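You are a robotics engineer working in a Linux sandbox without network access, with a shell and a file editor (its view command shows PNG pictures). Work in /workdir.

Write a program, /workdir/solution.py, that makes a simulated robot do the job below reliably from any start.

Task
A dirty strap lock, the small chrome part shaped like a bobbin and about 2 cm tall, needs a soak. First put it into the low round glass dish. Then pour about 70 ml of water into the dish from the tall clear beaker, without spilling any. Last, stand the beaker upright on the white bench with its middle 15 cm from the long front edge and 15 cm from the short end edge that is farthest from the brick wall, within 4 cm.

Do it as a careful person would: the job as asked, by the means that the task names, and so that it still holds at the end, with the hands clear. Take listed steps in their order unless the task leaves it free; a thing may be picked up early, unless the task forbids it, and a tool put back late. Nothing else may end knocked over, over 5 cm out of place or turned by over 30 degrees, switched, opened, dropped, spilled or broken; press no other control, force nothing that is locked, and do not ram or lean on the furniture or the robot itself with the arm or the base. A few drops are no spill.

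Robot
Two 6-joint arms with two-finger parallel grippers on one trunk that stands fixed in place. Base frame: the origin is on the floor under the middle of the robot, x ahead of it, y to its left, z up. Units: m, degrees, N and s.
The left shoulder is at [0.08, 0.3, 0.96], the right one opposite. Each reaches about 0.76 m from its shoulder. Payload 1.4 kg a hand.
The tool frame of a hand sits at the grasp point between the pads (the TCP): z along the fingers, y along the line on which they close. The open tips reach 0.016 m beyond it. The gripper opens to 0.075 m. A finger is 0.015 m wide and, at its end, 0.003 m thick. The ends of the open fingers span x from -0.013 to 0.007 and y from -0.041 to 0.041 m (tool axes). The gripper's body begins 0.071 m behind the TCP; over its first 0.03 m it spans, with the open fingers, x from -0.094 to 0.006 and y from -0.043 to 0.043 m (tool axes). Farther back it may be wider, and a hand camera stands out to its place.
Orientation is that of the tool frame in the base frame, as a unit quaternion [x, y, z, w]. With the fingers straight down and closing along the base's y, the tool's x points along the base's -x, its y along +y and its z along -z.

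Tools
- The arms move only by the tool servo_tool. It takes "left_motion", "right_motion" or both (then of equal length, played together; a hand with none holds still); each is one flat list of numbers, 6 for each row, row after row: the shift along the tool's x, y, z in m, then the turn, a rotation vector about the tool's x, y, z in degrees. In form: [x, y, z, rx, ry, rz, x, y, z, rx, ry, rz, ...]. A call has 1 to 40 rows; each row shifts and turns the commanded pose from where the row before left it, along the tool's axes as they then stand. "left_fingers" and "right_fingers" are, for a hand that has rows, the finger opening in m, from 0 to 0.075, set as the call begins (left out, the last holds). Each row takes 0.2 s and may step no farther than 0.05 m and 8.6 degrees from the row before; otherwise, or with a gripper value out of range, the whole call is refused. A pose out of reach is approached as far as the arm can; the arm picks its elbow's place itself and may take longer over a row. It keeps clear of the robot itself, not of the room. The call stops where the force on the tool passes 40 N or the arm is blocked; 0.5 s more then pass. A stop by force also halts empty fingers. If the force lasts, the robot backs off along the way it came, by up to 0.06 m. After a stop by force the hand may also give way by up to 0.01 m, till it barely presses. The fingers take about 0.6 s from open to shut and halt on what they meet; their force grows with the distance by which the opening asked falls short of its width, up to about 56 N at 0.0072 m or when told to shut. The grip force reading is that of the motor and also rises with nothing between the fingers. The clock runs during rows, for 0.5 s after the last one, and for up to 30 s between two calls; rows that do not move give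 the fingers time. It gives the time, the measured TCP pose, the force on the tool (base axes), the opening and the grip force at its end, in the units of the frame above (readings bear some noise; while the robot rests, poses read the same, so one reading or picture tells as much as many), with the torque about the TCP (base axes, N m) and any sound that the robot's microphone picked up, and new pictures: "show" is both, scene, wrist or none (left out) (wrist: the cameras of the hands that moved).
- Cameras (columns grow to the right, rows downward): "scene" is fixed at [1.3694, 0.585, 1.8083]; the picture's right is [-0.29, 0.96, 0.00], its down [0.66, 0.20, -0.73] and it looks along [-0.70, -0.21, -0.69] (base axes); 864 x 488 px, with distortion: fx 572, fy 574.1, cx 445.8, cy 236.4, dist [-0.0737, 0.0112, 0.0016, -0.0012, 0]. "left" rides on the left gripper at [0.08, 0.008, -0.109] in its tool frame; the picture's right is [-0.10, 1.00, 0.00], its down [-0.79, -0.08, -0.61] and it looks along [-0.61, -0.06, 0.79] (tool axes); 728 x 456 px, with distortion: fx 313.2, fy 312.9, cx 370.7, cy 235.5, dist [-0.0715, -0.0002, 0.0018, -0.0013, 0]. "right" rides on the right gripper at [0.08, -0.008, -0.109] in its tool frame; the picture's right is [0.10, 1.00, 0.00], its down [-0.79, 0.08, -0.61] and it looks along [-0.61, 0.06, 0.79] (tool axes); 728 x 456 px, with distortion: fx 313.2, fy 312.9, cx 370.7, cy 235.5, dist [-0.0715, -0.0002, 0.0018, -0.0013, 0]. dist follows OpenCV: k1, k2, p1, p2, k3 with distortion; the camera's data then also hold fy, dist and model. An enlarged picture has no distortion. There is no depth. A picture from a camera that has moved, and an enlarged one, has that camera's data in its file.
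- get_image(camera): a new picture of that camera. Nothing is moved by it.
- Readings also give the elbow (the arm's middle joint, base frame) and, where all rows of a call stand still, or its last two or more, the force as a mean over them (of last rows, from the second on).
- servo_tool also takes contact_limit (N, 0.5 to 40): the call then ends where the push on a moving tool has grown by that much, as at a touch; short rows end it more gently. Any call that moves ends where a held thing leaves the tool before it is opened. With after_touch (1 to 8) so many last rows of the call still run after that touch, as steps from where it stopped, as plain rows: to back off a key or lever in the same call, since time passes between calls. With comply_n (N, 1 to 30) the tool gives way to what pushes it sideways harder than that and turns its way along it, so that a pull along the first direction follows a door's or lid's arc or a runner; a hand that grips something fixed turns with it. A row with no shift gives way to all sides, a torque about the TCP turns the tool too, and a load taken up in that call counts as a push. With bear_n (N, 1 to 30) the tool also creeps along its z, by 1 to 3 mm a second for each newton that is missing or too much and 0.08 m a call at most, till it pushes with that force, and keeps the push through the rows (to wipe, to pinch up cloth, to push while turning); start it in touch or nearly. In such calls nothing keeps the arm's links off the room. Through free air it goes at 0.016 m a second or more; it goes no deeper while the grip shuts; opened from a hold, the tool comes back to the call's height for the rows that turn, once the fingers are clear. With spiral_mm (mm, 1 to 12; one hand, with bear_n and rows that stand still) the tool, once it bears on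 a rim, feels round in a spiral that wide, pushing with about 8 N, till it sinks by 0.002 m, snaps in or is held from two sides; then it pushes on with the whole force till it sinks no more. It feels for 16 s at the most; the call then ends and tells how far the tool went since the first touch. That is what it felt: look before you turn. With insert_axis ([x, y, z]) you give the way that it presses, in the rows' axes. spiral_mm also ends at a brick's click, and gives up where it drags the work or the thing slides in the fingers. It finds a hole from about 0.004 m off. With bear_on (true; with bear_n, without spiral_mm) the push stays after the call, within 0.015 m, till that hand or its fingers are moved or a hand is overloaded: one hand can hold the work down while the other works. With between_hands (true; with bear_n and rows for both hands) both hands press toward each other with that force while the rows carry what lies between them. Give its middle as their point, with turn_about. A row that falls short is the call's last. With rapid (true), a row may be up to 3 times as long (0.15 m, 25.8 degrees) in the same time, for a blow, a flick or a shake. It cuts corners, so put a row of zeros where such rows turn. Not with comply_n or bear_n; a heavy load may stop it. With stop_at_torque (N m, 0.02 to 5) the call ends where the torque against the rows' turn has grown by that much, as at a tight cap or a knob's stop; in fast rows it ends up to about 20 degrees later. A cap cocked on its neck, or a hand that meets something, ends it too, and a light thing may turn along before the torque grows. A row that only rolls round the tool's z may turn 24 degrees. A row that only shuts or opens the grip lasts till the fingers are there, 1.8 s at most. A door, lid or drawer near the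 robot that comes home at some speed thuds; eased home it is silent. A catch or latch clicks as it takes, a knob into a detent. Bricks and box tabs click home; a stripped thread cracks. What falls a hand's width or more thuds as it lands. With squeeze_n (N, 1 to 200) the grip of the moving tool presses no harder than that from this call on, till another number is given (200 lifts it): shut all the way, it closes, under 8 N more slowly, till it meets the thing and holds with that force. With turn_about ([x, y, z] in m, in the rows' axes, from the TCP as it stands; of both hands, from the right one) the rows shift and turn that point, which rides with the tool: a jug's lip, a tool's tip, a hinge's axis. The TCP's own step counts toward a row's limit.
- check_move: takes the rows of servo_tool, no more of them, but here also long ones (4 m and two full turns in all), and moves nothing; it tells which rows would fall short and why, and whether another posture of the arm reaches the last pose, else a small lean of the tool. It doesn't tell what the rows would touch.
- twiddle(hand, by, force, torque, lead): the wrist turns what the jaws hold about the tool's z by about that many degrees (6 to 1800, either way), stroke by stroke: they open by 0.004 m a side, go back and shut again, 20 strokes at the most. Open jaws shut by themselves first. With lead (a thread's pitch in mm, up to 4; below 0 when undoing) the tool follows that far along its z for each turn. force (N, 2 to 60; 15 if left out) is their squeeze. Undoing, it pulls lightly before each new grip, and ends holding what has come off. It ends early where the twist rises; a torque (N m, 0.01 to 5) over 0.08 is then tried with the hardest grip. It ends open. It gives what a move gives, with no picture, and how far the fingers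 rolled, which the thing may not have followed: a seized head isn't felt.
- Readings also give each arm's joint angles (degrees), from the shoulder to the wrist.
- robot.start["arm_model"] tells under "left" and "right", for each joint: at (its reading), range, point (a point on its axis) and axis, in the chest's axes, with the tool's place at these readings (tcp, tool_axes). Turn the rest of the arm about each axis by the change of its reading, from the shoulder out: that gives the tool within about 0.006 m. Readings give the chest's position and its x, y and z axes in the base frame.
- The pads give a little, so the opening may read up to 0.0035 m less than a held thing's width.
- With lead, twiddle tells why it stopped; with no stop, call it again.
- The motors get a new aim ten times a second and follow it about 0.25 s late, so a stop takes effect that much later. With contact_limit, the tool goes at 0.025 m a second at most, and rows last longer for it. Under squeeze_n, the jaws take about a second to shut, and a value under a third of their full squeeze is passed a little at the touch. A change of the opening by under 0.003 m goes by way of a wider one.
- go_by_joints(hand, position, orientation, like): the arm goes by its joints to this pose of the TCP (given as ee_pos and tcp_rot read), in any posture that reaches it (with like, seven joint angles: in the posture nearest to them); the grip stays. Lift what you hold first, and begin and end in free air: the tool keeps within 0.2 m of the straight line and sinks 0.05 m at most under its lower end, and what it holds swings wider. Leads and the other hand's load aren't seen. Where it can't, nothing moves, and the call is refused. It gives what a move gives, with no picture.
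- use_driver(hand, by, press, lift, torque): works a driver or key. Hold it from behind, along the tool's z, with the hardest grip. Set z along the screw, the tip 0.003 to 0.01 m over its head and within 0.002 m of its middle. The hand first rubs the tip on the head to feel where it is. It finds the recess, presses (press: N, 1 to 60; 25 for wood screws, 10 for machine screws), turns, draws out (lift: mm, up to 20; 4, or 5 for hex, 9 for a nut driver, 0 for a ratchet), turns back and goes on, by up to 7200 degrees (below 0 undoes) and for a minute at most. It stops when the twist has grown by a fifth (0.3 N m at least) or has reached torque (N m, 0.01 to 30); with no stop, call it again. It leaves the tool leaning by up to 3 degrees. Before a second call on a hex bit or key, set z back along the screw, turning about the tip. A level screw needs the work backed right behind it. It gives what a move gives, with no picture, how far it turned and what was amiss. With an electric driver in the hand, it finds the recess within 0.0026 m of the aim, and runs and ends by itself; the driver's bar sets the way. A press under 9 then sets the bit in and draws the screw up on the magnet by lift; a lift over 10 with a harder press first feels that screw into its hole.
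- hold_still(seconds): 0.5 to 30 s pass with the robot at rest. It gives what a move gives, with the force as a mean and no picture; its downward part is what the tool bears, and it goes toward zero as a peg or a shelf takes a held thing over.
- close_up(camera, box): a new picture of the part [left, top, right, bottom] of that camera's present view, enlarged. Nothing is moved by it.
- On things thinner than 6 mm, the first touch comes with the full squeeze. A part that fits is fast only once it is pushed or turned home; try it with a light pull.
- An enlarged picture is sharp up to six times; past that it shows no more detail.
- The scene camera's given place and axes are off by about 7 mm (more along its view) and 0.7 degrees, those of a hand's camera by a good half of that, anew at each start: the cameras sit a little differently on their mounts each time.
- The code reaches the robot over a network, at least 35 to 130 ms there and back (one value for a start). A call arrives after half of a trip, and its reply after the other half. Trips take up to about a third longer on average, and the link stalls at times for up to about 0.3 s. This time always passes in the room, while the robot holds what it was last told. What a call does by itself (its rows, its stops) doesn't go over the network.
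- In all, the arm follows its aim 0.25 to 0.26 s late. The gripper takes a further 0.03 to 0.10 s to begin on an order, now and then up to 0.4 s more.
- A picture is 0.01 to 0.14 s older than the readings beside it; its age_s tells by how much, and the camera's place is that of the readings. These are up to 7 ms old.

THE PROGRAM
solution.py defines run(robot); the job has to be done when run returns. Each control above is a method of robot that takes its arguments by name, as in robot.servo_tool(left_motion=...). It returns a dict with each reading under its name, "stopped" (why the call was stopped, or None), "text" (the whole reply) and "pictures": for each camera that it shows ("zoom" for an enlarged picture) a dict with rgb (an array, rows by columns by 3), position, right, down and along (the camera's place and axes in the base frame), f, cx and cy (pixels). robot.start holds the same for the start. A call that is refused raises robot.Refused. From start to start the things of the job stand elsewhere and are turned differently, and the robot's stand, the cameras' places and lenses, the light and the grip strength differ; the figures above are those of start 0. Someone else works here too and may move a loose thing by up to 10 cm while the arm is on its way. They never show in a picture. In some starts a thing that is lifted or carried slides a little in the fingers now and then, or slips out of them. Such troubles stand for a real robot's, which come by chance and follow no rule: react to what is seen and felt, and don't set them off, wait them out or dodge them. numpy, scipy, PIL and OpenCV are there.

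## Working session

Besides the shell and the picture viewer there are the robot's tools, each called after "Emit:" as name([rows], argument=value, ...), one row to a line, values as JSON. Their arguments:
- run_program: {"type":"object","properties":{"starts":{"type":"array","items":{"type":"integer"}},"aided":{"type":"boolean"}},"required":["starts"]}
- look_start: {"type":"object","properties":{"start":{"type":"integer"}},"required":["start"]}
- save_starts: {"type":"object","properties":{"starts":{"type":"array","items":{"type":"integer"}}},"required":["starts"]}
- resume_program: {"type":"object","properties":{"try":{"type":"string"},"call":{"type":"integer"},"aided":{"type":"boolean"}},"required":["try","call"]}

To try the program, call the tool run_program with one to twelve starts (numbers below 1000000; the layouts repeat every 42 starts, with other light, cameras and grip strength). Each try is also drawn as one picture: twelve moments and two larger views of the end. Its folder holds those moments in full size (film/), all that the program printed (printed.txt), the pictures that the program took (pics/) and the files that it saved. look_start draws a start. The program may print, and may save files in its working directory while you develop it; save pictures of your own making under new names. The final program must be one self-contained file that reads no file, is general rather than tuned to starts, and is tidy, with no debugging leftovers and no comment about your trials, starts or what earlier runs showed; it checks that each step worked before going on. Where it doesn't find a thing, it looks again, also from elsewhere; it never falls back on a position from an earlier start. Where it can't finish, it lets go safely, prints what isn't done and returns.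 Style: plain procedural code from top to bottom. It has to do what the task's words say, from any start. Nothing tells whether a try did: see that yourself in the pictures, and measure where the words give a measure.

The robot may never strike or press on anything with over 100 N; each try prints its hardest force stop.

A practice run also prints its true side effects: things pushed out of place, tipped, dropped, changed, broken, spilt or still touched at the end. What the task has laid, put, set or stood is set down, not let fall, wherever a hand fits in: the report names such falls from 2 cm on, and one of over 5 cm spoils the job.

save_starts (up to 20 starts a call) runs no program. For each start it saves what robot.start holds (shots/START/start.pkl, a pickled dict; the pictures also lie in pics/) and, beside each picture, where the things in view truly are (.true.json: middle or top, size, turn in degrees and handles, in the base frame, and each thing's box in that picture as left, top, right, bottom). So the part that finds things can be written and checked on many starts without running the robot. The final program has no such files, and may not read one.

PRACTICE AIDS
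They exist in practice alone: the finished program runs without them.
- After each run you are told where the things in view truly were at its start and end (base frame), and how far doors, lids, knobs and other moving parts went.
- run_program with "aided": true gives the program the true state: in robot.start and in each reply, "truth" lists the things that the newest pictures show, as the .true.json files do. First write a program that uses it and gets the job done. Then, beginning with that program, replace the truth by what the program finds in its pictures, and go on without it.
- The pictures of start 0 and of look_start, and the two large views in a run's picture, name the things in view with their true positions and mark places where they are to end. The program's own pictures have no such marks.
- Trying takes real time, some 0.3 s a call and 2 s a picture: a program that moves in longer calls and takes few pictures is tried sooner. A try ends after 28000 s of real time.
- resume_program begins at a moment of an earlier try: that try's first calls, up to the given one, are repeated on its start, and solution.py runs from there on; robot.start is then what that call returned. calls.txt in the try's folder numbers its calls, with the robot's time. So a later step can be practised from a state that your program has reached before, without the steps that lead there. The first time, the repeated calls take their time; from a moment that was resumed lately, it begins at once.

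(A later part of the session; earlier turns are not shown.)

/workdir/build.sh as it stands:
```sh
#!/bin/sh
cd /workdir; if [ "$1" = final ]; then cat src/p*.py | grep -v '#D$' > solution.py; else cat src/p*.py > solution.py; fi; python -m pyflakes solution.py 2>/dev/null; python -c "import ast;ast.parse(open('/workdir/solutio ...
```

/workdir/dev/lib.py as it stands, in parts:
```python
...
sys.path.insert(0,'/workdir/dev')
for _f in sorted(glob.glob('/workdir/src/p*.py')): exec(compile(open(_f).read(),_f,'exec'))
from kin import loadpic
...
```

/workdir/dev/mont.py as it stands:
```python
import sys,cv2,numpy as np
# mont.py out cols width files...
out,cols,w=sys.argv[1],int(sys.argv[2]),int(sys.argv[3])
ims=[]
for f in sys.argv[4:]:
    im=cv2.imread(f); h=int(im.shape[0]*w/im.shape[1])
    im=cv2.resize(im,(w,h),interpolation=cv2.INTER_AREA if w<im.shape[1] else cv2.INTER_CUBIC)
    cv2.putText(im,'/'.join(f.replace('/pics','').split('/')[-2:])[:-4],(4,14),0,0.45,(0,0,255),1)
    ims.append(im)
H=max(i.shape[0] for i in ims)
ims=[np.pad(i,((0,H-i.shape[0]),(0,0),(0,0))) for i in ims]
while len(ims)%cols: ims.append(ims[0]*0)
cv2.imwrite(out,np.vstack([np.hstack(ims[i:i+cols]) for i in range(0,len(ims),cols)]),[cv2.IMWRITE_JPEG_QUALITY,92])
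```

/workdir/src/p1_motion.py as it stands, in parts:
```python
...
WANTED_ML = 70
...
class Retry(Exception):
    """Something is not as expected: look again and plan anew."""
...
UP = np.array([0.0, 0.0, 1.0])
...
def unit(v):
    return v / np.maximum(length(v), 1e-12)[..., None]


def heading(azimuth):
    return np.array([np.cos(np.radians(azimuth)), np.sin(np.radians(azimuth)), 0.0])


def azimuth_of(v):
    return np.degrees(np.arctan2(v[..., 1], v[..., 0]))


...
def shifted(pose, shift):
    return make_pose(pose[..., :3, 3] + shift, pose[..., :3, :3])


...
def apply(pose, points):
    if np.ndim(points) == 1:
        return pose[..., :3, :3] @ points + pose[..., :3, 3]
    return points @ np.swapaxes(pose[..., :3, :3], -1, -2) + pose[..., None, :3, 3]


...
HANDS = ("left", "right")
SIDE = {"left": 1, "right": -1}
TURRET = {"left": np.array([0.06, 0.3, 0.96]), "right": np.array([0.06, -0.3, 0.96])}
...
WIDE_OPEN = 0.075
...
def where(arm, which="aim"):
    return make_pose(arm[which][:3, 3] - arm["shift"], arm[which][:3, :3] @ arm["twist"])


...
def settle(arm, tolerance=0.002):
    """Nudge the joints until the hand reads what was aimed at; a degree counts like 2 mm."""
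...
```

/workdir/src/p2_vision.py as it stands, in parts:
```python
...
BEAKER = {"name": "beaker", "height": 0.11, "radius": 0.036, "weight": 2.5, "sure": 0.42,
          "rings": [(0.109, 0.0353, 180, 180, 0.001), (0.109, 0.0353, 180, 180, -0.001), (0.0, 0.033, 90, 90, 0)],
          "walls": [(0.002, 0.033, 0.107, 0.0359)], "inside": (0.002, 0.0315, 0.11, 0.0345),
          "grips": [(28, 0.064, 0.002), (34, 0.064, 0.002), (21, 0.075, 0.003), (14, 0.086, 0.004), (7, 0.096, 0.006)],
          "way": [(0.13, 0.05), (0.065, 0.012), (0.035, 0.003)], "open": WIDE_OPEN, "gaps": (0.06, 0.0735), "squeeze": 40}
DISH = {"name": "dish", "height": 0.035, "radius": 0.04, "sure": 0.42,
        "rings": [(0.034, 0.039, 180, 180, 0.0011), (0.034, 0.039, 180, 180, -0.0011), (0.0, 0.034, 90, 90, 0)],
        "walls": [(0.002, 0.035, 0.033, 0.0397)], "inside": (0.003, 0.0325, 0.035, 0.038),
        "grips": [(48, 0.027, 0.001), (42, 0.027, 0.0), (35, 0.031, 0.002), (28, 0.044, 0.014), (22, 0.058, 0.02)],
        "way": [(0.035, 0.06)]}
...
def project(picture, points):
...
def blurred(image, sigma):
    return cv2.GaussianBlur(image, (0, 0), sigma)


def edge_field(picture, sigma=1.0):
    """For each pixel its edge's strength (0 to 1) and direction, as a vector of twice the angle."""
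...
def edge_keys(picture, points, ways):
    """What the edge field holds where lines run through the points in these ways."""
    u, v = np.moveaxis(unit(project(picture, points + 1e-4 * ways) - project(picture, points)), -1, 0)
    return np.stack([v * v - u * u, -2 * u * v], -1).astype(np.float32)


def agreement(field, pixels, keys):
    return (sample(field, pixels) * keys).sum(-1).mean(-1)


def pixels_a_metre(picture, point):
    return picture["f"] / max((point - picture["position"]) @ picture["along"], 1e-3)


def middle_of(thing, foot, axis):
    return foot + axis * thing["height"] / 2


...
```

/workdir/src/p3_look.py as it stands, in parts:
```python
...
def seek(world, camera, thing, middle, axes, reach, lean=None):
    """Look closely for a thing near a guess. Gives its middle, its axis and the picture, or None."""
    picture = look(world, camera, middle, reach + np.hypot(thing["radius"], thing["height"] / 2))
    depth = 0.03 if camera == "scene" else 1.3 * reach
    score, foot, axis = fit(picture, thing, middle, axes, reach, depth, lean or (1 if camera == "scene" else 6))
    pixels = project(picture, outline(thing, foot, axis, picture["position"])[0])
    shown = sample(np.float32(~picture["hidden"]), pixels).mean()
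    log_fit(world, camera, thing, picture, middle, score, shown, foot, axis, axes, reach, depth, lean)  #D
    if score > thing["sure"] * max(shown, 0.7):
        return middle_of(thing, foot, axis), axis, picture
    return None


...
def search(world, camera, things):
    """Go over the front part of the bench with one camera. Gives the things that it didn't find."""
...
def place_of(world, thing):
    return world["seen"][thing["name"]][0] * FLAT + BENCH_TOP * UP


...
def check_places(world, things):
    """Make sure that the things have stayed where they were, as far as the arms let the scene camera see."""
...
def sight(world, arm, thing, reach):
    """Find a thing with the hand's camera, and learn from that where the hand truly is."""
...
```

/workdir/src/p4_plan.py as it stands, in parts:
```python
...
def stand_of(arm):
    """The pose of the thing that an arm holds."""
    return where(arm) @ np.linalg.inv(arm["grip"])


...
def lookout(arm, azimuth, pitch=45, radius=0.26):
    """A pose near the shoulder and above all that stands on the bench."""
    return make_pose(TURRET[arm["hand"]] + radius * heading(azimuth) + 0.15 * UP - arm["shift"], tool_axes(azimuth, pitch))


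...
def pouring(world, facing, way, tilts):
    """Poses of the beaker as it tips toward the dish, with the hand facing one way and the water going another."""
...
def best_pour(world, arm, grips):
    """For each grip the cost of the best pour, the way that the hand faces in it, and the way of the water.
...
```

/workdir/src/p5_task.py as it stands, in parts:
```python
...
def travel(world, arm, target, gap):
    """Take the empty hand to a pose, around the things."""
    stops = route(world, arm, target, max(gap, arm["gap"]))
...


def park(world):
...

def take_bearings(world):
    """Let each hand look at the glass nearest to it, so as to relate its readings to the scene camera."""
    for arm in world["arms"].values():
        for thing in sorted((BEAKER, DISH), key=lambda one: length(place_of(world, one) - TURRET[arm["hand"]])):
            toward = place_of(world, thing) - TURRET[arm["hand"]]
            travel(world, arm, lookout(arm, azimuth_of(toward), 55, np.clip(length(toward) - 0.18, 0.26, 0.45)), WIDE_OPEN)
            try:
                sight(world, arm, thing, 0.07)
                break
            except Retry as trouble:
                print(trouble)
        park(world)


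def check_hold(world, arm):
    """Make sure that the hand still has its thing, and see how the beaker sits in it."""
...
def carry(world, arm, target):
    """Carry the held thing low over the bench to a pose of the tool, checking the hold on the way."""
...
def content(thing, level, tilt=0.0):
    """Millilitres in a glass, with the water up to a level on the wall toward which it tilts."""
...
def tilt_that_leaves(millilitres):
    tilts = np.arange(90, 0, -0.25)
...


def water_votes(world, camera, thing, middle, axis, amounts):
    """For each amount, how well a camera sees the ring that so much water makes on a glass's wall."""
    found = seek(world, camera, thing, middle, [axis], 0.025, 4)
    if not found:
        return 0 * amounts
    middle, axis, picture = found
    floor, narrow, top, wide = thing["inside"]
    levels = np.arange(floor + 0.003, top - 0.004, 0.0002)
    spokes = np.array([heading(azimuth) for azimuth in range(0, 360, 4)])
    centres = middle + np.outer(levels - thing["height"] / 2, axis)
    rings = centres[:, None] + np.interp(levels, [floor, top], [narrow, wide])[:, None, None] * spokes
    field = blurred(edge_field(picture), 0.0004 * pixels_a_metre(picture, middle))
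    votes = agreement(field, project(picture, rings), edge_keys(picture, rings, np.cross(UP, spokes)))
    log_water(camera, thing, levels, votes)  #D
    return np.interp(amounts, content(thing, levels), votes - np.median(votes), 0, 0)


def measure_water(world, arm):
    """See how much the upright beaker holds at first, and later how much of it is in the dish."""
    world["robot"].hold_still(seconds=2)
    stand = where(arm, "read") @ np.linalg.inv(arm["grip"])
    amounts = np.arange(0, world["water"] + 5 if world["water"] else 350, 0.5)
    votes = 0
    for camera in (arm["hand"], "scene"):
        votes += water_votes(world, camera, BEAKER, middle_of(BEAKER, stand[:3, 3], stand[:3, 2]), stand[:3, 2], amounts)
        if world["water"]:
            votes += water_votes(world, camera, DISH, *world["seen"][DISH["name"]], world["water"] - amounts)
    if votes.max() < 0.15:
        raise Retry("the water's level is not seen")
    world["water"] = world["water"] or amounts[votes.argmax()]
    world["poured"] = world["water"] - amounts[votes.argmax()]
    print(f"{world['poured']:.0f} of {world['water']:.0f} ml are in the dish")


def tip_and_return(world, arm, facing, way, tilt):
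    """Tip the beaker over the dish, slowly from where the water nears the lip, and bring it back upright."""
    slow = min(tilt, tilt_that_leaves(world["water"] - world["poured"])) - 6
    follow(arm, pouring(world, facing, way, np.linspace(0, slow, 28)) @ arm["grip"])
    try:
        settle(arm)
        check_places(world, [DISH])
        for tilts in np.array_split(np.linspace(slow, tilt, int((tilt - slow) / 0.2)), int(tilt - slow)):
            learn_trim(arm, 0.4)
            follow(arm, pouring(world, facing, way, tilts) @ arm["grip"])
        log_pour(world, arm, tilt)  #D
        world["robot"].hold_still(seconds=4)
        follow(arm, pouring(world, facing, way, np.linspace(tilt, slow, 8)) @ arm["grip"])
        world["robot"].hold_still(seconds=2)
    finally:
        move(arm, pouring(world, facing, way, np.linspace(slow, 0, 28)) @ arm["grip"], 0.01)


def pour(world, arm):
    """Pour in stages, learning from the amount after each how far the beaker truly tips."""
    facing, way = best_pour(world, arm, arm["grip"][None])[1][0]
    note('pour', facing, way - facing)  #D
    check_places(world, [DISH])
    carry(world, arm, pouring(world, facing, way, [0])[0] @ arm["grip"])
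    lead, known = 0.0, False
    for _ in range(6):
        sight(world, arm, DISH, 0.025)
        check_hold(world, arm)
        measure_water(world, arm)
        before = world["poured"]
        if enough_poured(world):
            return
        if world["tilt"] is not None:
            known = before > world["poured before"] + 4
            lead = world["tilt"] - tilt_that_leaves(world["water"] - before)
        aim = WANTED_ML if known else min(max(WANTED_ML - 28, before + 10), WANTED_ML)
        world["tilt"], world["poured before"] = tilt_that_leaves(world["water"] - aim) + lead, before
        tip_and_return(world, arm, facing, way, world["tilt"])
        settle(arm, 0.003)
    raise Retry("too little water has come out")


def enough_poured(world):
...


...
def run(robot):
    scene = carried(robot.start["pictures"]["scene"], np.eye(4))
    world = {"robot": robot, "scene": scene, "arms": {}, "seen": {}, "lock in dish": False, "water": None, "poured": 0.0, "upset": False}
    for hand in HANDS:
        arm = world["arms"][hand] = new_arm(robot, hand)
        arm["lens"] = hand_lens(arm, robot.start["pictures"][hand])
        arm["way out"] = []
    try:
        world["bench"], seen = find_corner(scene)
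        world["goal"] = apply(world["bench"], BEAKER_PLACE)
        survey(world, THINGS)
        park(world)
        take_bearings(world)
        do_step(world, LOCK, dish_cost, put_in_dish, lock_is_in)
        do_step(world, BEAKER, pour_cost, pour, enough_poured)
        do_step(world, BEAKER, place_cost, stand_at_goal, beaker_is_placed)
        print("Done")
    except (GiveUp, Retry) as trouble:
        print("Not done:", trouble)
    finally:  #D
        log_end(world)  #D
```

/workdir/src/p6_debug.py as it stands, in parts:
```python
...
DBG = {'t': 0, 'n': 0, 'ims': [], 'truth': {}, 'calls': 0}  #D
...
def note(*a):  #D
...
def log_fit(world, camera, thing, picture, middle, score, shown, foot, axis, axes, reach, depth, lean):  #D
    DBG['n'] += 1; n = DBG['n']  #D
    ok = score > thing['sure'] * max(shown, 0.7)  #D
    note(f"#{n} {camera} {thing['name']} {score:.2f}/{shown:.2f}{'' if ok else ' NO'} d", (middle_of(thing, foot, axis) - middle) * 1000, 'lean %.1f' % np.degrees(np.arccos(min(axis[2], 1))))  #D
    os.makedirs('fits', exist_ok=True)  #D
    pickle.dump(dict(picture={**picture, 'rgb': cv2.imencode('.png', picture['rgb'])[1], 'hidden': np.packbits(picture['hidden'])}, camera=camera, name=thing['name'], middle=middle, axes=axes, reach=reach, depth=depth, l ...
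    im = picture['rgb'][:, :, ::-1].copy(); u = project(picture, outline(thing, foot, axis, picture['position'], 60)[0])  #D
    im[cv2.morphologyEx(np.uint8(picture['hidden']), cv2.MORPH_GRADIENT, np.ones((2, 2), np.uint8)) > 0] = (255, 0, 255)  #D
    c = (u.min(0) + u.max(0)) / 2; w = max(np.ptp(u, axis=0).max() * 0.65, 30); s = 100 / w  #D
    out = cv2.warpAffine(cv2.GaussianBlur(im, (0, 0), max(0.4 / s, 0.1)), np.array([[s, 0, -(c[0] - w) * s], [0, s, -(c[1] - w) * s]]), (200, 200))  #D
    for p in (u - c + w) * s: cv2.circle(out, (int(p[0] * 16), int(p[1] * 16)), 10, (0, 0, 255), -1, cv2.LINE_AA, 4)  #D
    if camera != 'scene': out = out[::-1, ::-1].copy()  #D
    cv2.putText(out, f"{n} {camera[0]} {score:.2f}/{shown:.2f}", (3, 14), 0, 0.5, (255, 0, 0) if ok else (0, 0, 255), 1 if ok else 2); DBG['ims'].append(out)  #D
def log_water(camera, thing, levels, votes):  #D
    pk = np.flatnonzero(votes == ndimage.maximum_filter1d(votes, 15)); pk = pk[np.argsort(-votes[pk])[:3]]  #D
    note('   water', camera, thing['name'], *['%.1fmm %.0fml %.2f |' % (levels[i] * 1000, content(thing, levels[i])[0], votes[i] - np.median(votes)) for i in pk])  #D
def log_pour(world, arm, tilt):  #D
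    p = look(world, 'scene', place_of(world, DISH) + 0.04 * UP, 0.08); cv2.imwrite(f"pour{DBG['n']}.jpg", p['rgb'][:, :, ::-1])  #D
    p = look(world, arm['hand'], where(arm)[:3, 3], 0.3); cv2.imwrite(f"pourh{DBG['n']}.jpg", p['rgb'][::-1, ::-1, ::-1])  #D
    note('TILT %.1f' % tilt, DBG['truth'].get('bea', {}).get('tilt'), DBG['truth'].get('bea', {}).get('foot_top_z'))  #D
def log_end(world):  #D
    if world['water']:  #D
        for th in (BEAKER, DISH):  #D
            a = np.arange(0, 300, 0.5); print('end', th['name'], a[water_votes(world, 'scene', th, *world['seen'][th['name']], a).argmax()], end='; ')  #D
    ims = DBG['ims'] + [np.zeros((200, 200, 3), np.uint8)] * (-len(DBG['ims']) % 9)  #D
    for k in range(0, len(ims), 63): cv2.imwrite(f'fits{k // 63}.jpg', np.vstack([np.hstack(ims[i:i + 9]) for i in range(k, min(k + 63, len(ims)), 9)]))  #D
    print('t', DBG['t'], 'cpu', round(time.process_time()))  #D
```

```bash
cd /workdir/runs/012_start16; head -85 log.txt | cut -c1-170
```

```text
0 mount [-2.7 -1.  -2.6]
0 mount [-3.1  1.2  2.8]
0 guesses beaker [(0.52, [0.61, 0.34]), (0.34, [0.5, 0.1]), (0.31, [0.62, 0.41])]
0 #1 scene beaker 0.71/1.00 d [10.5 -4.6 -9.2] lean 0.2
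0 guesses dish [(0.59, [0.57, 0.03]), (0.5, [0.57, 0.03]), (0.4, [0.7, 0.3])]
0 #2 scene dish 0.77/1.00 d [ 3.2 -3.3 -4.2] lean 0.7
0 guesses strap lock [(0.43, [0.54, 0.12]), (0.35, [0.4, 0.3]), (0.33, [0.59, 0.34])]
0 #3 scene strap lock 0.62/1.00 d [ 25.3 -21.6 -28.4] lean 0.2
6.1 route left [1.8 0. ] 1.8 [[30, 30, 101], [30, 30, 101], [29, 35, 103], [26, 44, 105], [23, 50, 111]]
11.2 route right [1.7 0. ] 1.7 [[31, -30, 101], [31, -30, 101], [29, -33, 103], [30, -35, 105], [30, -39, 111]]
14.3 route left [0.  0.1] 0.1 [[23, 50, 111], [28, 46, 110], [33, 42, 110], [39, 36, 110], [43, 33, 111]]
17.5 #4 left beaker 0.67/1.00 d [ 12.2 -11.6  -9.1] lean 1.8
17.5   shift [  8.3 -11.5 -15.1] twist [-0.1  1.8  0.1]
17.5 route left [0.1 0. ] 0.1 [[43, 34, 113], [40, 36, 112], [35, 40, 111], [29, 46, 112], [22, 51, 113]]
22.1 route right [0.  0.2] 0.2 [[30, -39, 111], [36, -25, 109], [38, -20, 109], [40, -12, 110], [42, -7, 111]]
26.0 #5 right dish 0.73/1.00 d [12.5 -7.1 -1.9] lean 1.5
26.0   shift [12.4 -3.2  0.3] twist [-1.  -0.8  0.7]
26.0 route right [0.2 0. ] 0.2 [[41, -6, 111], [38, -13, 109], [36, -21, 109], [33, -30, 109], [29, -39, 111]]
30.5 #6 scene beaker 0.72/1.00 d [ 11.9  -5.8 -11.3] lean 0.2
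30.5 #7 scene dish 0.77/1.00 d [ 3.7 -3.4 -4. ] lean 0.7
30.5 #8 scene strap lock 0.65/1.00 d [-2.1  1.9  1.3] lean 0.4
30.5 choose strap lock 1.0 left [-6.   0.  22.5] 48 None
30.5 route left [0. 0.] 0.0 [[22, 51, 113], [27, 43, 111], [32, 36, 110], [37, 28, 109], [42, 20, 108]]
35.4 #9 scene beaker 0.71/1.00 d [ 11.1  -5.6 -10.8] lean 0.1
35.4 #10 left strap lock 0.72/1.00 d [12.8 -5.7 -2.6] lean 3.1
35.4   shift [ 21.  -17.2 -17.7] twist [-0.1  1.8  0.1]
39.0 #11 left strap lock 0.74/1.00 d [-0.2  6.   9.5] lean 3.4
39.0   shift [ 20.9 -11.2  -8.2] twist [-0.1  1.8  0.1]
41.0 #12 left strap lock 0.71/1.00 d [-0.8  1.5  2.2] lean 2.0
41.0   shift [20.1 -9.7 -6. ] twist [-0.1  1.8  0.1]
48.7 choose strap lock 0.7 left [-6.   0.  22.5] 48 None
48.7 #13 scene beaker 0.70/1.00 d [ 9.4 -5.  -9.5] lean 0.1
48.7 route left [0.  1.8] 1.8 [[53, 13, 98], [52, 11, 99], [52, 9, 101], [52, 7, 102], [54, 5, 103]]
52.5 #14 left dish 0.71/1.00 d [-7.4  6.9  3.4] lean 3.0
52.5   shift [15.4 -4.8 -1.1] twist [ 0.2 -1.1 -0.2]
61.5 route left [0.5 0. ] 0.5 [[54, 5, 103], [43, 20, 105], [36, 30, 106], [28, 42, 108], [21, 50, 111]]
67.2 #15 scene beaker 0.72/1.00 d [ 12.1  -5.8 -11.4] lean 0.2
67.2 #16 scene dish 0.76/1.00 d [ 3.5 -3.2 -3.8] lean 0.7
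67.2 #17 scene strap lock 0.58/1.00 d [ 12.9 -17.5 -19.7] lean 0.0
67.2 choose beaker 2.8 left [-2.  0. 64.] 28 None
67.2 route left [0. 0.] 0.0 [[21, 50, 111], [28, 47, 110], [34, 42, 108], [41, 38, 107], [48, 33, 105]]
72.1 #18 left beaker 0.63/1.00 d [ 3.2 -1.3 -3. ] lean 1.4
72.1   shift [19.  -7.6 -3.4] twist [ 0.8 -1.4 -1.4]
74.7 #19 left beaker 0.51/1.00 d [-1.6  3.3  0.9] lean 0.8
74.7   shift [17.4 -4.6 -2.5] twist [ 1.2 -1.5 -2.1]
76.3 #20 left beaker 0.49/1.00 d [-1.3  3.2 -0.3] lean 1.4
76.3   shift [16.  -1.  -2.8] twist [ 0.5 -1.3 -0.8]
83.0 #21 left beaker 0.35/0.67 d [ 0.1  0.8 -0.2] lean 0.3
83.0   grip [-2.1 -0.8 64.2] [0.  0.1 0. ]
83.0 choose beaker 2.2 left [-2.1 -0.8 64.2] 28 None
83.0 pour -51.310441970793974 -55.0
83.0 route left [0.  0.4] 0.4 [[60, 34, 102], [59, 27, 102], [59, 21, 102], [60, 15, 102], [60, 13, 103]]
86.8 #22 left beaker 0.40/0.66 d [-0.7 -1.1 -0.2] lean 0.3
86.8   grip [-1.9  0.5 64.4] [0.  0.1 0. ]
90.5 #23 left beaker 0.38/0.67 d [ 0.4 -0.2 -0.2] lean 0.8
90.5   grip [-2.2  0.3 64.5] [-0.1  0.6  0. ]
90.5 #24 left dish 0.59/1.00 d [ -0.9 -17.4   1.2] lean 1.8
90.5   shift [ 14.3 -16.3  -4.9] twist [ 0.3  0.4 -0.4]
90.5 #25 left beaker 0.38/0.73 d [ 2.2 -0.9 -0.9] lean 0.2
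90.5   grip [-4.1 -1.  65.5] [0.9 1.  0. ]
90.5 #26 left beaker 0.39/0.72 d [ 0.1 -0.1  0. ] lean 0.2
90.5    water left beaker 15.0mm 42ml 0.56 | 57.2mm 180ml 0.36 | 23.6mm 69ml 0.35 |
90.5 #27 scene beaker 0.17/1.00 NO d [-0.9 24.7 -6.3] lean 3.3
133.3 TILT 90.0 91 [0.987, 1.087]
152.0 #28 left dish 0.45/1.00 d [2.2 2.5 0.2] lean 0.6
152.0   shift [ 17.2 -13.3  -5.6] twist [-0.   0.3  0.2]
152.0 #29 left beaker 0.30/0.56 d [-4.   5.1  1.6] lean 1.6
152.0   grip [ 2.4 -1.  63.9] [-1.   0.5  0. ]
152.0 #30 left beaker 0.30/0.55 d [-0.  -0.3 -0.2] lean 1.6
152.0    water left beaker 18.4mm 52ml 0.46 | 5.0mm 10ml 0.31 | 28.8mm 86ml 0.30 |
152.0 #31 left dish 0.47/1.00 d [-1.1  0.4  0.3] lean 0.1
152.0    water left dish 30.8mm 106ml 0.10 | 22.2mm 70ml 0.10 | 16.6mm 48ml 0.10 |
152.0 #32 scene beaker 0.16/1.00 NO d [  6.9  25.3 -14.2] lean 0.5
152.0 #33 scene dish 0.16/1.00 NO d [-24.8 -21.  -19.1] lean 1.9
192.7 TILT 95.9 94 [0.987, 1.094]
216.1 #34 left dish 0.44/1.00 d [-3.1 -0.  -0.2] lean 1.4
216.1   shift [ 14.  -15.1  -3.2] twist [ 0.5 -0.7 -0.7]
216.1 #35 left beaker 0.29/0.53 NO d [-0.3  0.3  1.2] lean 3.1
216.1 #36 left beaker 0.32/0.84 NO d [ 11.8 -23.9  12.2] lean 5.6
216.1 RETRY the beaker is not seen in the hand
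221.3 #37 scene dish 0.17/1.00 NO d [-24.3  -9.7 -14. ] lean 0.3
221.3 guesses dish [(0.4, [0.8, 0.25]), (0.3, [0.76, 0.16]), (0.26, [0.7, 0.39])]
221.3 #38 scene dish 0.39/1.00 NO d [ 6.3 -5.5 -5.9] lean 0.2
221.3 #39 scene dish 0.25/1.00 NO d [ 5.7 -3.  -0.7] lean 0.1
221.3 #40 scene dish 0.28/1.00 NO d [ -9.4 -11.7   3.7] lean 0.1
```

View /workdir/runs/012_start16/fits0.jpg

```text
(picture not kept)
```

```bash
cd /workdir; cat > dev/ed.py <<'E'
import glob,re
def rep(old,new,count=1):
    hits=[f for f in glob.glob('/workdir/src/p*.py') if old in open(f).read()]
    assert len(hits)==1,(len(hits),old)
    s=open(hits[0]).read(); assert count is None or s.count(old)==count,(s.count(old),old)
    open(hits[0],'w').write(s.replace(old,new))
def redef(name,new):
    for f in glob.glob('/workdir/src/p*.py'):
        s=open(f).read(); m=re.search(r'^def '+name+r'\(.*?\n(?=\n*(?:[^\s]|\Z))',s,re.S|re.M)
        if m:
            rest=s[m.end():]
            open(f,'w').write(s[:m.start()]+(new.strip('\n')+'\n'+rest if new.strip() else rest.lstrip('\n'))); return
    raise KeyError(name)
E
cd dev; python - <<'E'
from ed import *
redef('water_votes','''
def water_votes(world, camera, thing, middle, axis, amounts):
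    """For each amount, how well a camera sees the ring that so much water makes on a glass's wall."""
    found = seek(world, camera, thing, middle, [axis], 0.035, 4)
    if not found:
        return 0 * amounts
    middle, axis, picture = found
    floor, narrow, top, wide = thing["inside"]
    levels = np.arange(floor + 0.003, top - 0.004, 0.0002)
    spokes = np.array([heading(azimuth) for azimuth in range(0, 360, 4)])
    centres = middle + np.outer(levels - thing["height"] / 2, axis)
    rings = centres[:, None] + np.interp(levels, [floor, top], [narrow, wide])[:, None, None] * spokes
    field = blurred(edge_field(picture), 0.0004 * pixels_a_metre(picture, middle))
    votes = agreement(field, project(picture, rings), edge_keys(picture, rings, np.cross(UP, spokes)))
    log_water(camera, thing, levels, votes)  #D
    return np.interp(amounts, content(thing, levels), votes - np.median(votes), 0, 0)
''')
redef('measure_water','''
def watch(world, arm, place):
    """Turn a free hand's camera on a place from above, keeping the hand by its own shoulder."""
    azimuth = azimuth_of(place - TURRET[arm["hand"]]) + 20 * SIDE[arm["hand"]]
    travel(world, arm, shifted(lookout(arm, azimuth, 50), 0.06 * UP), WIDE_OPEN)


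def measure_supply(world):
    """See how much water the beaker holds."""
    amounts = np.arange(WANTED_ML + 10, 340, 0.5)
    for arm in world["arms"].values():
        watch(world, arm, place_of(world, BEAKER))
    votes = sum(water_votes(world, camera, BEAKER, *world["seen"]["beaker"], amounts) for camera in ("scene", *HANDS))
    park(world)
    if votes.max() < 0.15:
        raise Retry("the water's level is not seen")
    world["supply"] = amounts[votes.argmax()]
    print(f"The beaker holds {world['supply']:.0f} ml")


def measure_poured(world, arm, expected):
    """See how much water has gone from the upright beaker into the dish."""
    world["robot"].hold_still(seconds=2)
    stand = where(arm, "read") @ np.linalg.inv(arm["grip"])
    amounts = np.arange(0, 120, 0.5)
    votes = -0.1 * ((amounts - expected) / 15) ** 2
    for camera in ("scene", *HANDS):
        weight = 0.3 if camera == arm["hand"] else 1
        votes += weight * water_votes(world, camera, DISH, *world["seen"]["dish"], amounts)
        votes += weight * water_votes(world, camera, BEAKER, middle_of(BEAKER, stand[:3, 3], stand[:3, 2]), stand[:3, 2],
                                      world["supply"] - amounts)
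    world["poured"] = amounts[votes.argmax()]
    print(f"{world['poured']:.0f} ml are in the dish")
''')
redef('pour','''
def pour(world, arm):
    """Pour in stages, learning from the amount after each how far the beaker truly tips."""
    facing, way = best_pour(world, arm, arm["grip"][None])[1][0]
    note('pour', facing, way - facing)  #D
    check_places(world, [DISH])
    carry(world, arm, pouring(world, facing, way, [0])[0] @ arm["grip"])
    watch(world, next(other for other in world["arms"].values() if other is not arm), place_of(world, DISH))
    lead, aim = 0.0, min(max(WANTED_ML - 28, world["poured"] + 10), WANTED_ML)
    for _ in range(5):
        sight(world, arm, DISH, 0.025)
        check_hold(world, arm)
        before, tilt = world["poured"], tilt_that_leaves(world["supply"] - aim) + lead
        tip_and_return(world, arm, facing, way, tilt)
        settle(arm, 0.003)
        measure_poured(world, arm, aim)
        if enough_poured(world):
            return park(world)
        lead = tilt - tilt_that_leaves(world["supply"] - world["poured"])
        aim = WANTED_ML if world["poured"] > before + 6 else aim
    raise Retry("too little water has come out")
''')
rep('tilt_that_leaves(world["water"] - world["poured"])','tilt_that_leaves(world["supply"] - world["poured"])')
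rep('"water": None','"supply": None')
rep("if world['water']:","if world['poured']:")
rep('''        take_bearings(world)
''','''        take_bearings(world)
        measure_supply(world)
''')
rep('thing["sure"] * max(shown, 0.7)','thing["sure"] * max(shown, 0.6)')
rep("thing['sure'] * max(shown, 0.7)","thing['sure'] * max(shown, 0.6)")
rep("""DBG['truth'].get('bea', {}).get('foot_top_z'))  #D""","""DBG['truth'].get('bea', {}).get('foot_top_z'))  #D
    if DBG['truth']: note('   pour err', 1000 * (np.array(DBG['truth']['bea']['centre']) - DBG['truth']['gla']['centre'] - apply(stand_of(arm), 0.055 * UP) + world['seen']['dish'][0]), 'way', unit(stand_of(arm)[:2, 2]))  #D""")
rep("""    pk = np.flatnonzero""","""    open(f"fits/{DBG['n']:03d}.water", 'w')  #D
    pk = np.flatnonzero""")
E
cd ..; ./build.sh
```

```text
1204 solution.py
```

Emit:
run_program(starts=[16,1,10,21], aided=true)

```text
start 16: the program ran to its end; ended at 194 s after 106 calls; force stops 0; side effects: none; picture: runs/013_start16/film.png
truly, at the start (base frame, m): chrome strap lock middle [0.552, 0.116, 0.952], turned -22.0 degrees; glass cleaning dish middle [0.581, 0.024, 0.958], turned -35.0 degrees; beaker of water middle [0.622, 0.34, 0.995], turned 71.0 degrees; bench front strip top [0.565, 0.33, 0.94], turned 0.0 degrees
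truly, at the end (base frame, m): chrome strap lock middle [0.577, 0.021, 0.956], turned -17.0 degrees; glass cleaning dish middle [0.581, 0.024, 0.958], turned -35.0 degrees; beaker of water middle [0.622, 0.34, 0.995], turned 71.0 degrees; bench front strip top [0.565, 0.33, 0.94], turned 0.0 degrees; guitar lead middle [0.85, 0.332, 0.959]; red lead plug middle [0.78, 0.642, 0.947], turned 0.0 degrees; sponge middle [0.82, 0.02, 0.956]
truly, parts that move: amplifier power key slides from 0 (shut) to 2 (open) mm: -0 at the start, -0 to -0 on the way, -0 at the end; amplifier volume knob turns from 0 (shut) to 300 (open) degrees: 0 at the start, 0 to 0 on the way, 0 at the end; tuner input socket turns from 0 (shut) to 360 (open) degrees: 0 at the start, 0 to 0 on the way, 0 at the end; amplifier gain knob turns from 0 (shut) to 300 (open) degrees: 150 at the start, 150 to 150 on the way, 150 at the end
The beaker holds 180 ml
Looking again: the left hand doesn't see the beaker where it was
Looking again: the left hand doesn't see the beaker where it was
Looking again: the left hand doesn't see the beaker where it was
Looking again: the left hand doesn't see the beaker where it was
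Looking again: the left hand doesn't see the beaker where it was
Looking again: the left hand doesn't see the beaker where it was
Looking again: the left hand doesn't see the beaker where it was
Looking again: the left hand doesn't see the beaker where it was
Looking again: the left hand doesn't see the beaker where it was
Looking again: the left hand doesn't see the beaker where it was
Not done: the left hand doesn't see the beaker where it was
t 193.7 cpu 32

start 1: the program ran to its end; ended at 304 s after 186 calls; force stops 0; side effects: none; picture: runs/013_start1/film.png
truly, at the start (base frame, m): chrome strap lock middle [0.524, 0.079, 0.952], turned 35.0 degrees; glass cleaning dish middle [0.534, -0.067, 0.958], turned -114.0 degrees; beaker of water middle [0.613, 0.08, 0.995], turned -156.0 degrees; bench front strip top [0.615, 0.18, 0.94], turned 0.0 degrees
truly, at the end (base frame, m): chrome strap lock middle [0.527, -0.07, 0.956], turned 32.0 degrees; glass cleaning dish middle [0.534, -0.067, 0.958], turned -114.0 degrees; beaker of water middle [0.635, -0.257, 0.995], turned -178.0 degrees; bench front strip top [0.615, 0.18, 0.94], turned 0.0 degrees
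The beaker holds 179 ml
23 ml are in the dish
63 ml are in the dish
73 ml are in the dish
Done
end beaker 103.0; end dish 87.5; t 303.1 cpu 38

start 10: the program ran to its end; ended at 321 s after 210 calls; force stops 0; side effects: none; picture: runs/013_start10/film.png
truly, at the start (base frame, m): chrome strap lock middle [0.54, 0.202, 0.952], turned -55.0 degrees; glass cleaning dish middle [0.559, 0.013, 0.958], turned -17.0 degrees; beaker of water middle [0.623, 0.237, 0.995], turned -62.0 degrees; bench front strip top [0.565, 0.23, 0.94], turned 0.0 degrees; dusting brush middle [0.72, -0.18, 0.948], turned 90.0 degrees
truly, at the end (base frame, m): chrome strap lock middle [0.558, 0.018, 0.956], turned -94.0 degrees; glass cleaning dish middle [0.559, 0.015, 0.958], turned -24.0 degrees; beaker of water middle [0.579, -0.204, 0.995], turned -110.0 degrees; bench front strip top [0.565, 0.23, 0.94], turned 0.0 degrees
truly, parts that move: amplifier power key slides from 0 (shut) to 2 (open) mm: -0 at the start, -0 to -0 on the way, -0 at the end; amplifier volume knob turns from 0 (shut) to 300 (open) degrees: 0 at the start, 0 to 0 on the way, 0 at the end; tuner input socket turns from 0 (shut) to 360 (open) degrees: 0 at the start, 0 to 0 on the way, 0 at the end
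The beaker holds 179 ml
38 ml are in the dish
64 ml are in the dish
78 ml are in the dish
Done
end beaker 102.0; end dish 85.0; t 319.8 cpu 43

start 21: the program ran to its end; ended at 333 s after 214 calls; force stops 0; side effects: spilled 1 ml, and the words allow no drop; picture: runs/013_start21/film.png
truly, at the start (base frame, m): chrome strap lock middle [0.467, 0.131, 0.952], turned 62.0 degrees; glass cleaning dish middle [0.578, 0.143, 0.958], turned -51.0 degrees; beaker of water middle [0.592, 0.293, 0.995], turned 64.0 degrees; bench front strip top [0.565, 0.33, 0.94], turned 0.0 degrees
truly, at the end (base frame, m): chrome strap lock middle [0.576, 0.147, 0.956], turned 70.0 degrees; glass cleaning dish middle [0.578, 0.143, 0.958], turned -51.0 degrees; beaker of water middle [0.583, -0.113, 0.995], turned 17.0 degrees; bench front strip top [0.565, 0.33, 0.94], turned 0.0 degrees
The beaker holds 180 ml
26 ml are in the dish
59 ml are in the dish
Looking again: the left hand doesn't see the dish where it was
Looking again: the left hand doesn't see the dish where it was
74 ml are in the dish
Done
end beaker 108.5; end dish 82.5; t 332.2 cpu 44
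```

```bash
cd /workdir/runs; for s in 1 10 21; do echo == $s; grep -E "water|TILT|pour|NO" 013_start$s/log.txt | cut -c1-130; done; cd ..; python dev/mont.py dev/m.jpg 3 600 runs/013_start{1,10,21}/pour[0-9]*.jpg runs/013_start21/pourh*.jpg
```

```text
== 1
0 #3 scene strap lock 0.44/1.00 NO d [ 4.7 -5.5 18.3] lean 0.1
37.2    water scene beaker 57.2mm 180ml 0.69 | 105.8mm 354ml 0.33 | 48.6mm 152ml 0.30 |
37.2    water left beaker 56.6mm 178ml 0.78 | 24.4mm 71ml 0.32 | 84.8mm 277ml 0.21 |
37.2    water right beaker 57.0mm 180ml 0.60 | 77.8mm 253ml 0.21 | 81.8mm 266ml 0.19 |
107.2 pour 49.91099620408885 40.00000000000001
148.8 TILT 63.3 62 [0.937, 1.077]
148.8    pour err [-7.9  0.9 -4.5] way [0. 1.]
164.8    water scene dish 7.4mm 15ml 0.28 | 13.6mm 37ml 0.27 | 30.8mm 106ml 0.03 |
164.8    water scene beaker 50.8mm 159ml 0.35 | 105.8mm 354ml 0.25 | 70.2mm 225ml 0.06 |
164.8    water left dish 11.6mm 30ml 0.42 | 30.8mm 106ml 0.08 | 16.6mm 48ml 0.04 |
164.8    water left beaker 50.0mm 156ml 0.62 | 26.2mm 77ml 0.17 | 31.0mm 93ml 0.16 |
164.8    water right dish 10.6mm 26ml 0.13 | 7.8mm 16ml 0.07 | 24.8mm 81ml 0.05 |
164.8    water right beaker 50.2mm 157ml 0.59 | 21.0mm 61ml 0.23 | 19.0mm 54ml 0.22 |
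204.4 TILT 69.5 67 [0.941, 1.077]
204.4    pour err [-3.9  9.8 -9.1] way [0. 1.]
221.3    water scene dish 23.2mm 74ml 0.18 | 16.4mm 48ml 0.03 | 10.6mm 26ml 0.01 |
221.3    water scene beaker 105.8mm 354ml 0.35 | 38.8mm 118ml 0.29 | 11.6mm 31ml 0.12 |
221.3    water left dish 21.4mm 67ml 0.41 | 30.8mm 106ml 0.10 | 6.6mm 12ml 0.04 |
221.3    water left beaker 38.4mm 117ml 0.72 | 23.4mm 69ml 0.16 | 18.8mm 54ml 0.13 |
221.3    water right dish 20.0mm 61ml 0.16 | 24.4mm 79ml 0.06 | 11.6mm 30ml 0.02 |
221.3    water right beaker 38.2mm 116ml 0.47 | 32.8mm 99ml 0.30 | 18.2mm 51ml 0.22 |
252.4 TILT 70.5 69 [0.946, 1.08]
252.4    pour err [-2.9  9.5 -6.1] way [0. 1.]
269.2    water scene dish 26.4mm 87ml 0.23 | 20.8mm 65ml 0.04 | 10.4mm 26ml 0.03 |
269.2    water scene beaker 34.8mm 106ml 0.33 | 105.8mm 354ml 0.30 | 56.0mm 176ml 0.09 |
269.2    water left dish 24.8mm 81ml 0.42 | 30.8mm 106ml 0.11 | 13.2mm 36ml 0.01 |
269.2    water left beaker 35.0mm 106ml 0.78 | 20.2mm 58ml 0.19 | 56.2mm 177ml 0.08 |
269.2    water right dish 23.0mm 74ml 0.23 | 30.8mm 106ml 0.08 | 11.4mm 29ml 0.03 |
269.2 #58 right beaker 0.29/0.72 NO d [1.7 2.4 0.6] lean 3.9
282.0 #59 right beaker 0.30/0.81 NO d [5.9 5.8 3.4] lean 3.1
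303.1    water scene beaker 34.0mm 103ml 0.59 | 105.8mm 354ml 0.38 | 7.8mm 19ml 0.22 |
303.1    water scene dish 26.4mm 87ml 0.23 | 20.8mm 65ml 0.05 | 10.2mm 25ml 0.03 |
== 10
35.2    water scene beaker 56.8mm 179ml 0.74 | 105.8mm 354ml 0.31 | 23.4mm 69ml 0.17 |
35.2    water left beaker 55.2mm 174ml 0.46 | 24.2mm 71ml 0.25 | 84.2mm 275ml 0.21 |
35.2    water right beaker 56.8mm 179ml 0.43 | 15.6mm 43ml 0.18 | 30.4mm 91ml 0.17 |
100.1 pour -53.450418358044594 -55.00000000000001
136.1 TILT 63.3 64 [0.951, 1.065]
136.1    pour err [  9.  -16.   -3.5] way [-0.3 -0.9]
151.7    water scene dish 16.6mm 48ml 0.27 | 8.0mm 17ml 0.13 | 30.8mm 106ml 0.02 |
151.7    water scene beaker 45.6mm 142ml 0.61 | 105.8mm 354ml 0.31 | 16.8mm 47ml 0.19 |
151.7    water left dish 14.2mm 39ml 0.25 | 22.0mm 69ml 0.06 | 18.4mm 56ml 0.00 |
151.7    water left beaker 45.8mm 142ml 0.74 | 23.0mm 67ml 0.47 | 10.4mm 27ml 0.34 |
151.7    water right dish 16.0mm 46ml 0.34 | 13.2mm 36ml 0.25 | 8.2mm 18ml 0.13 |
151.7    water right beaker 45.4mm 141ml 0.38 | 17.6mm 49ml 0.27 | 25.2mm 74ml 0.17 |
184.0 TILT 67.6 67 [0.961, 1.071]
184.0    pour err [  6.2 -10.3   0.1] way [-0.3 -0.9]
201.2    water scene dish 22.8mm 73ml 0.29 | 19.8mm 61ml 0.22 | 10.0mm 24ml 0.09 |
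201.2    water scene beaker 38.0mm 116ml 0.60 | 105.8mm 354ml 0.26 | 13.6mm 37ml 0.22 |
201.2    water left dish 20.8mm 65ml 0.35 | 11.0mm 28ml 0.08 | 30.8mm 106ml 0.01 |
201.2    water left beaker 37.8mm 116ml 0.62 | 20.6mm 59ml 0.42 | 33.4mm 101ml 0.38 |
201.2    water right dish 22.2mm 70ml 0.42 | 12.4mm 33ml 0.05 | 30.8mm 106ml 0.04 |
201.2    water right beaker 37.8mm 116ml 0.47 | 16.8mm 47ml 0.27 | 23.2mm 68ml 0.15 |
230.4 TILT 68.5 69 [0.96, 1.068]
230.4    pour err [  7.3 -14.1  -2.9] way [-0.3 -0.9]
246.8    water scene dish 27.2mm 91ml 0.25 | 23.8mm 77ml 0.13 | 11.4mm 29ml 0.02 |
246.8    water scene beaker 33.8mm 102ml 0.59 | 105.8mm 354ml 0.33 | 11.6mm 31ml 0.18 |
246.8    water left dish 25.2mm 82ml 0.30 | 23.2mm 74ml 0.30 | 11.4mm 29ml 0.07 |
246.8    water left beaker 33.0mm 99ml 0.51 | 19.8mm 56ml 0.41 | 28.8mm 86ml 0.33 |
246.8    water right dish 25.6mm 84ml 0.42 | 30.8mm 106ml 0.11 | 13.4mm 36ml 0.01 |
246.8    water right beaker 33.2mm 100ml 0.48 | 20.4mm 58ml 0.20 | 17.2mm 49ml 0.16 |
319.8    water scene beaker 33.8mm 102ml 0.63 | 105.8mm 354ml 0.47 | 10.2mm 26ml 0.31 |
319.8    water scene dish 25.8mm 85ml 0.26 | 21.8mm 69ml 0.12 | 10.4mm 26ml 0.07 |
== 21
0 #3 scene strap lock 0.45/1.00 NO d [ 0.2  0.2 -2.6] lean 0.1
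36.3    water scene beaker 56.8mm 179ml 0.72 | 105.8mm 354ml 0.31 | 42.2mm 130ml 0.26 |
36.3    water left beaker 56.8mm 179ml 0.51 | 96.4mm 319ml 0.35 | 100.6mm 335ml 0.32 |
36.3    water right beaker 57.0mm 180ml 0.58 | 105.8mm 354ml 0.15 | 94.2mm 311ml 0.15 |
92.3 pour -52.62259643783759 -39.99999999999999
130.3 TILT 63.1 63 [0.955, 1.082]
130.3    pour err [-3.5  7.2  6.4] way [-0. -1.]
146.0    water scene dish 7.6mm 16ml 0.34 | 13.4mm 36ml 0.31 | 30.8mm 106ml 0.05 |
146.0    water scene beaker 49.0mm 153ml 0.59 | 105.8mm 354ml 0.36 | 41.2mm 126ml 0.20 |
146.0    water left dish 26.0mm 86ml 0.11 | 11.2mm 29ml 0.10 | 8.2mm 18ml 0.09 |
146.0    water left beaker 49.6mm 154ml 0.70 | 13.4mm 37ml 0.42 | 27.0mm 80ml 0.38 |
146.0    water right dish 12.2mm 32ml 0.37 | 9.4mm 22ml 0.33 | 30.8mm 106ml 0.01 |
146.0    water right beaker 49.4mm 154ml 0.51 | 15.2mm 42ml 0.32 | 31.0mm 93ml 0.25 |
181.7 TILT 69.0 66 [0.958, 1.085]
181.7    pour err [ -1.4 -10.8   3.5] way [-0. -1.]
198.4    water scene dish 20.8mm 65ml 0.23 | 15.2mm 43ml 0.10 | 10.0mm 24ml 0.05 |
198.4    water scene beaker 40.0mm 123ml 0.54 | 105.8mm 354ml 0.48 | 11.4mm 30ml 0.19 |
198.4 #48 left dish 0.40/1.00 NO d [-2.9 19.8  3.1] lean 0.8
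198.4    water left beaker 39.8mm 122ml 0.66 | 24.6mm 72ml 0.41 | 13.2mm 36ml 0.36 |
198.4    water right dish 20.0mm 61ml 0.36 | 11.2mm 29ml 0.03 | 6.0mm 10ml 0.03 |
198.4    water right beaker 40.4mm 124ml 0.52 | 15.8mm 43ml 0.30 | 27.4mm 81ml 0.16 |
198.4 #52 left dish 0.40/1.00 NO d [-0.5  1.  -0.2] lean 0.4
209.5 pour -53.715875451326866 -40.0
215.1 #56 left dish 0.40/1.00 NO d [-0.3  0.2 -0.1] lean 0.1
219.6 pour -29.71929351283947 -55.0
246.4 TILT 66.8 67 [0.954, 1.087]
246.4    pour err [ -1.1 -13.    5. ] way [ 0.1 -1. ]
262.9    water scene dish 24.2mm 79ml 0.21 | 19.8mm 61ml 0.16 | 10.6mm 26ml 0.07 |
262.9    water scene beaker 35.8mm 108ml 0.48 | 105.8mm 354ml 0.26 | 12.4mm 33ml 0.14 |
262.9    water left dish 23.4mm 75ml 0.28 | 14.8mm 42ml 0.18 | 30.8mm 106ml 0.02 |
262.9    water left beaker 35.6mm 108ml 0.53 | 20.2mm 58ml 0.39 | 9.4mm 24ml 0.31 |
262.9    water right dish 23.2mm 74ml 0.43 | 11.6mm 30ml 0.03 | 30.8mm 106ml 0.01 |
262.9 #67 right beaker 0.40/1.00 NO d [-10.6   0.5  -6.8] lean 2.4
332.2    water scene beaker 35.6mm 108ml 0.59 | 105.8mm 354ml 0.41 | 9.2mm 23ml 0.21 |
332.2    water scene dish 25.2mm 82ml 0.20 | 20.4mm 63ml 0.12 | 10.8mm 27ml 0.04 |
```

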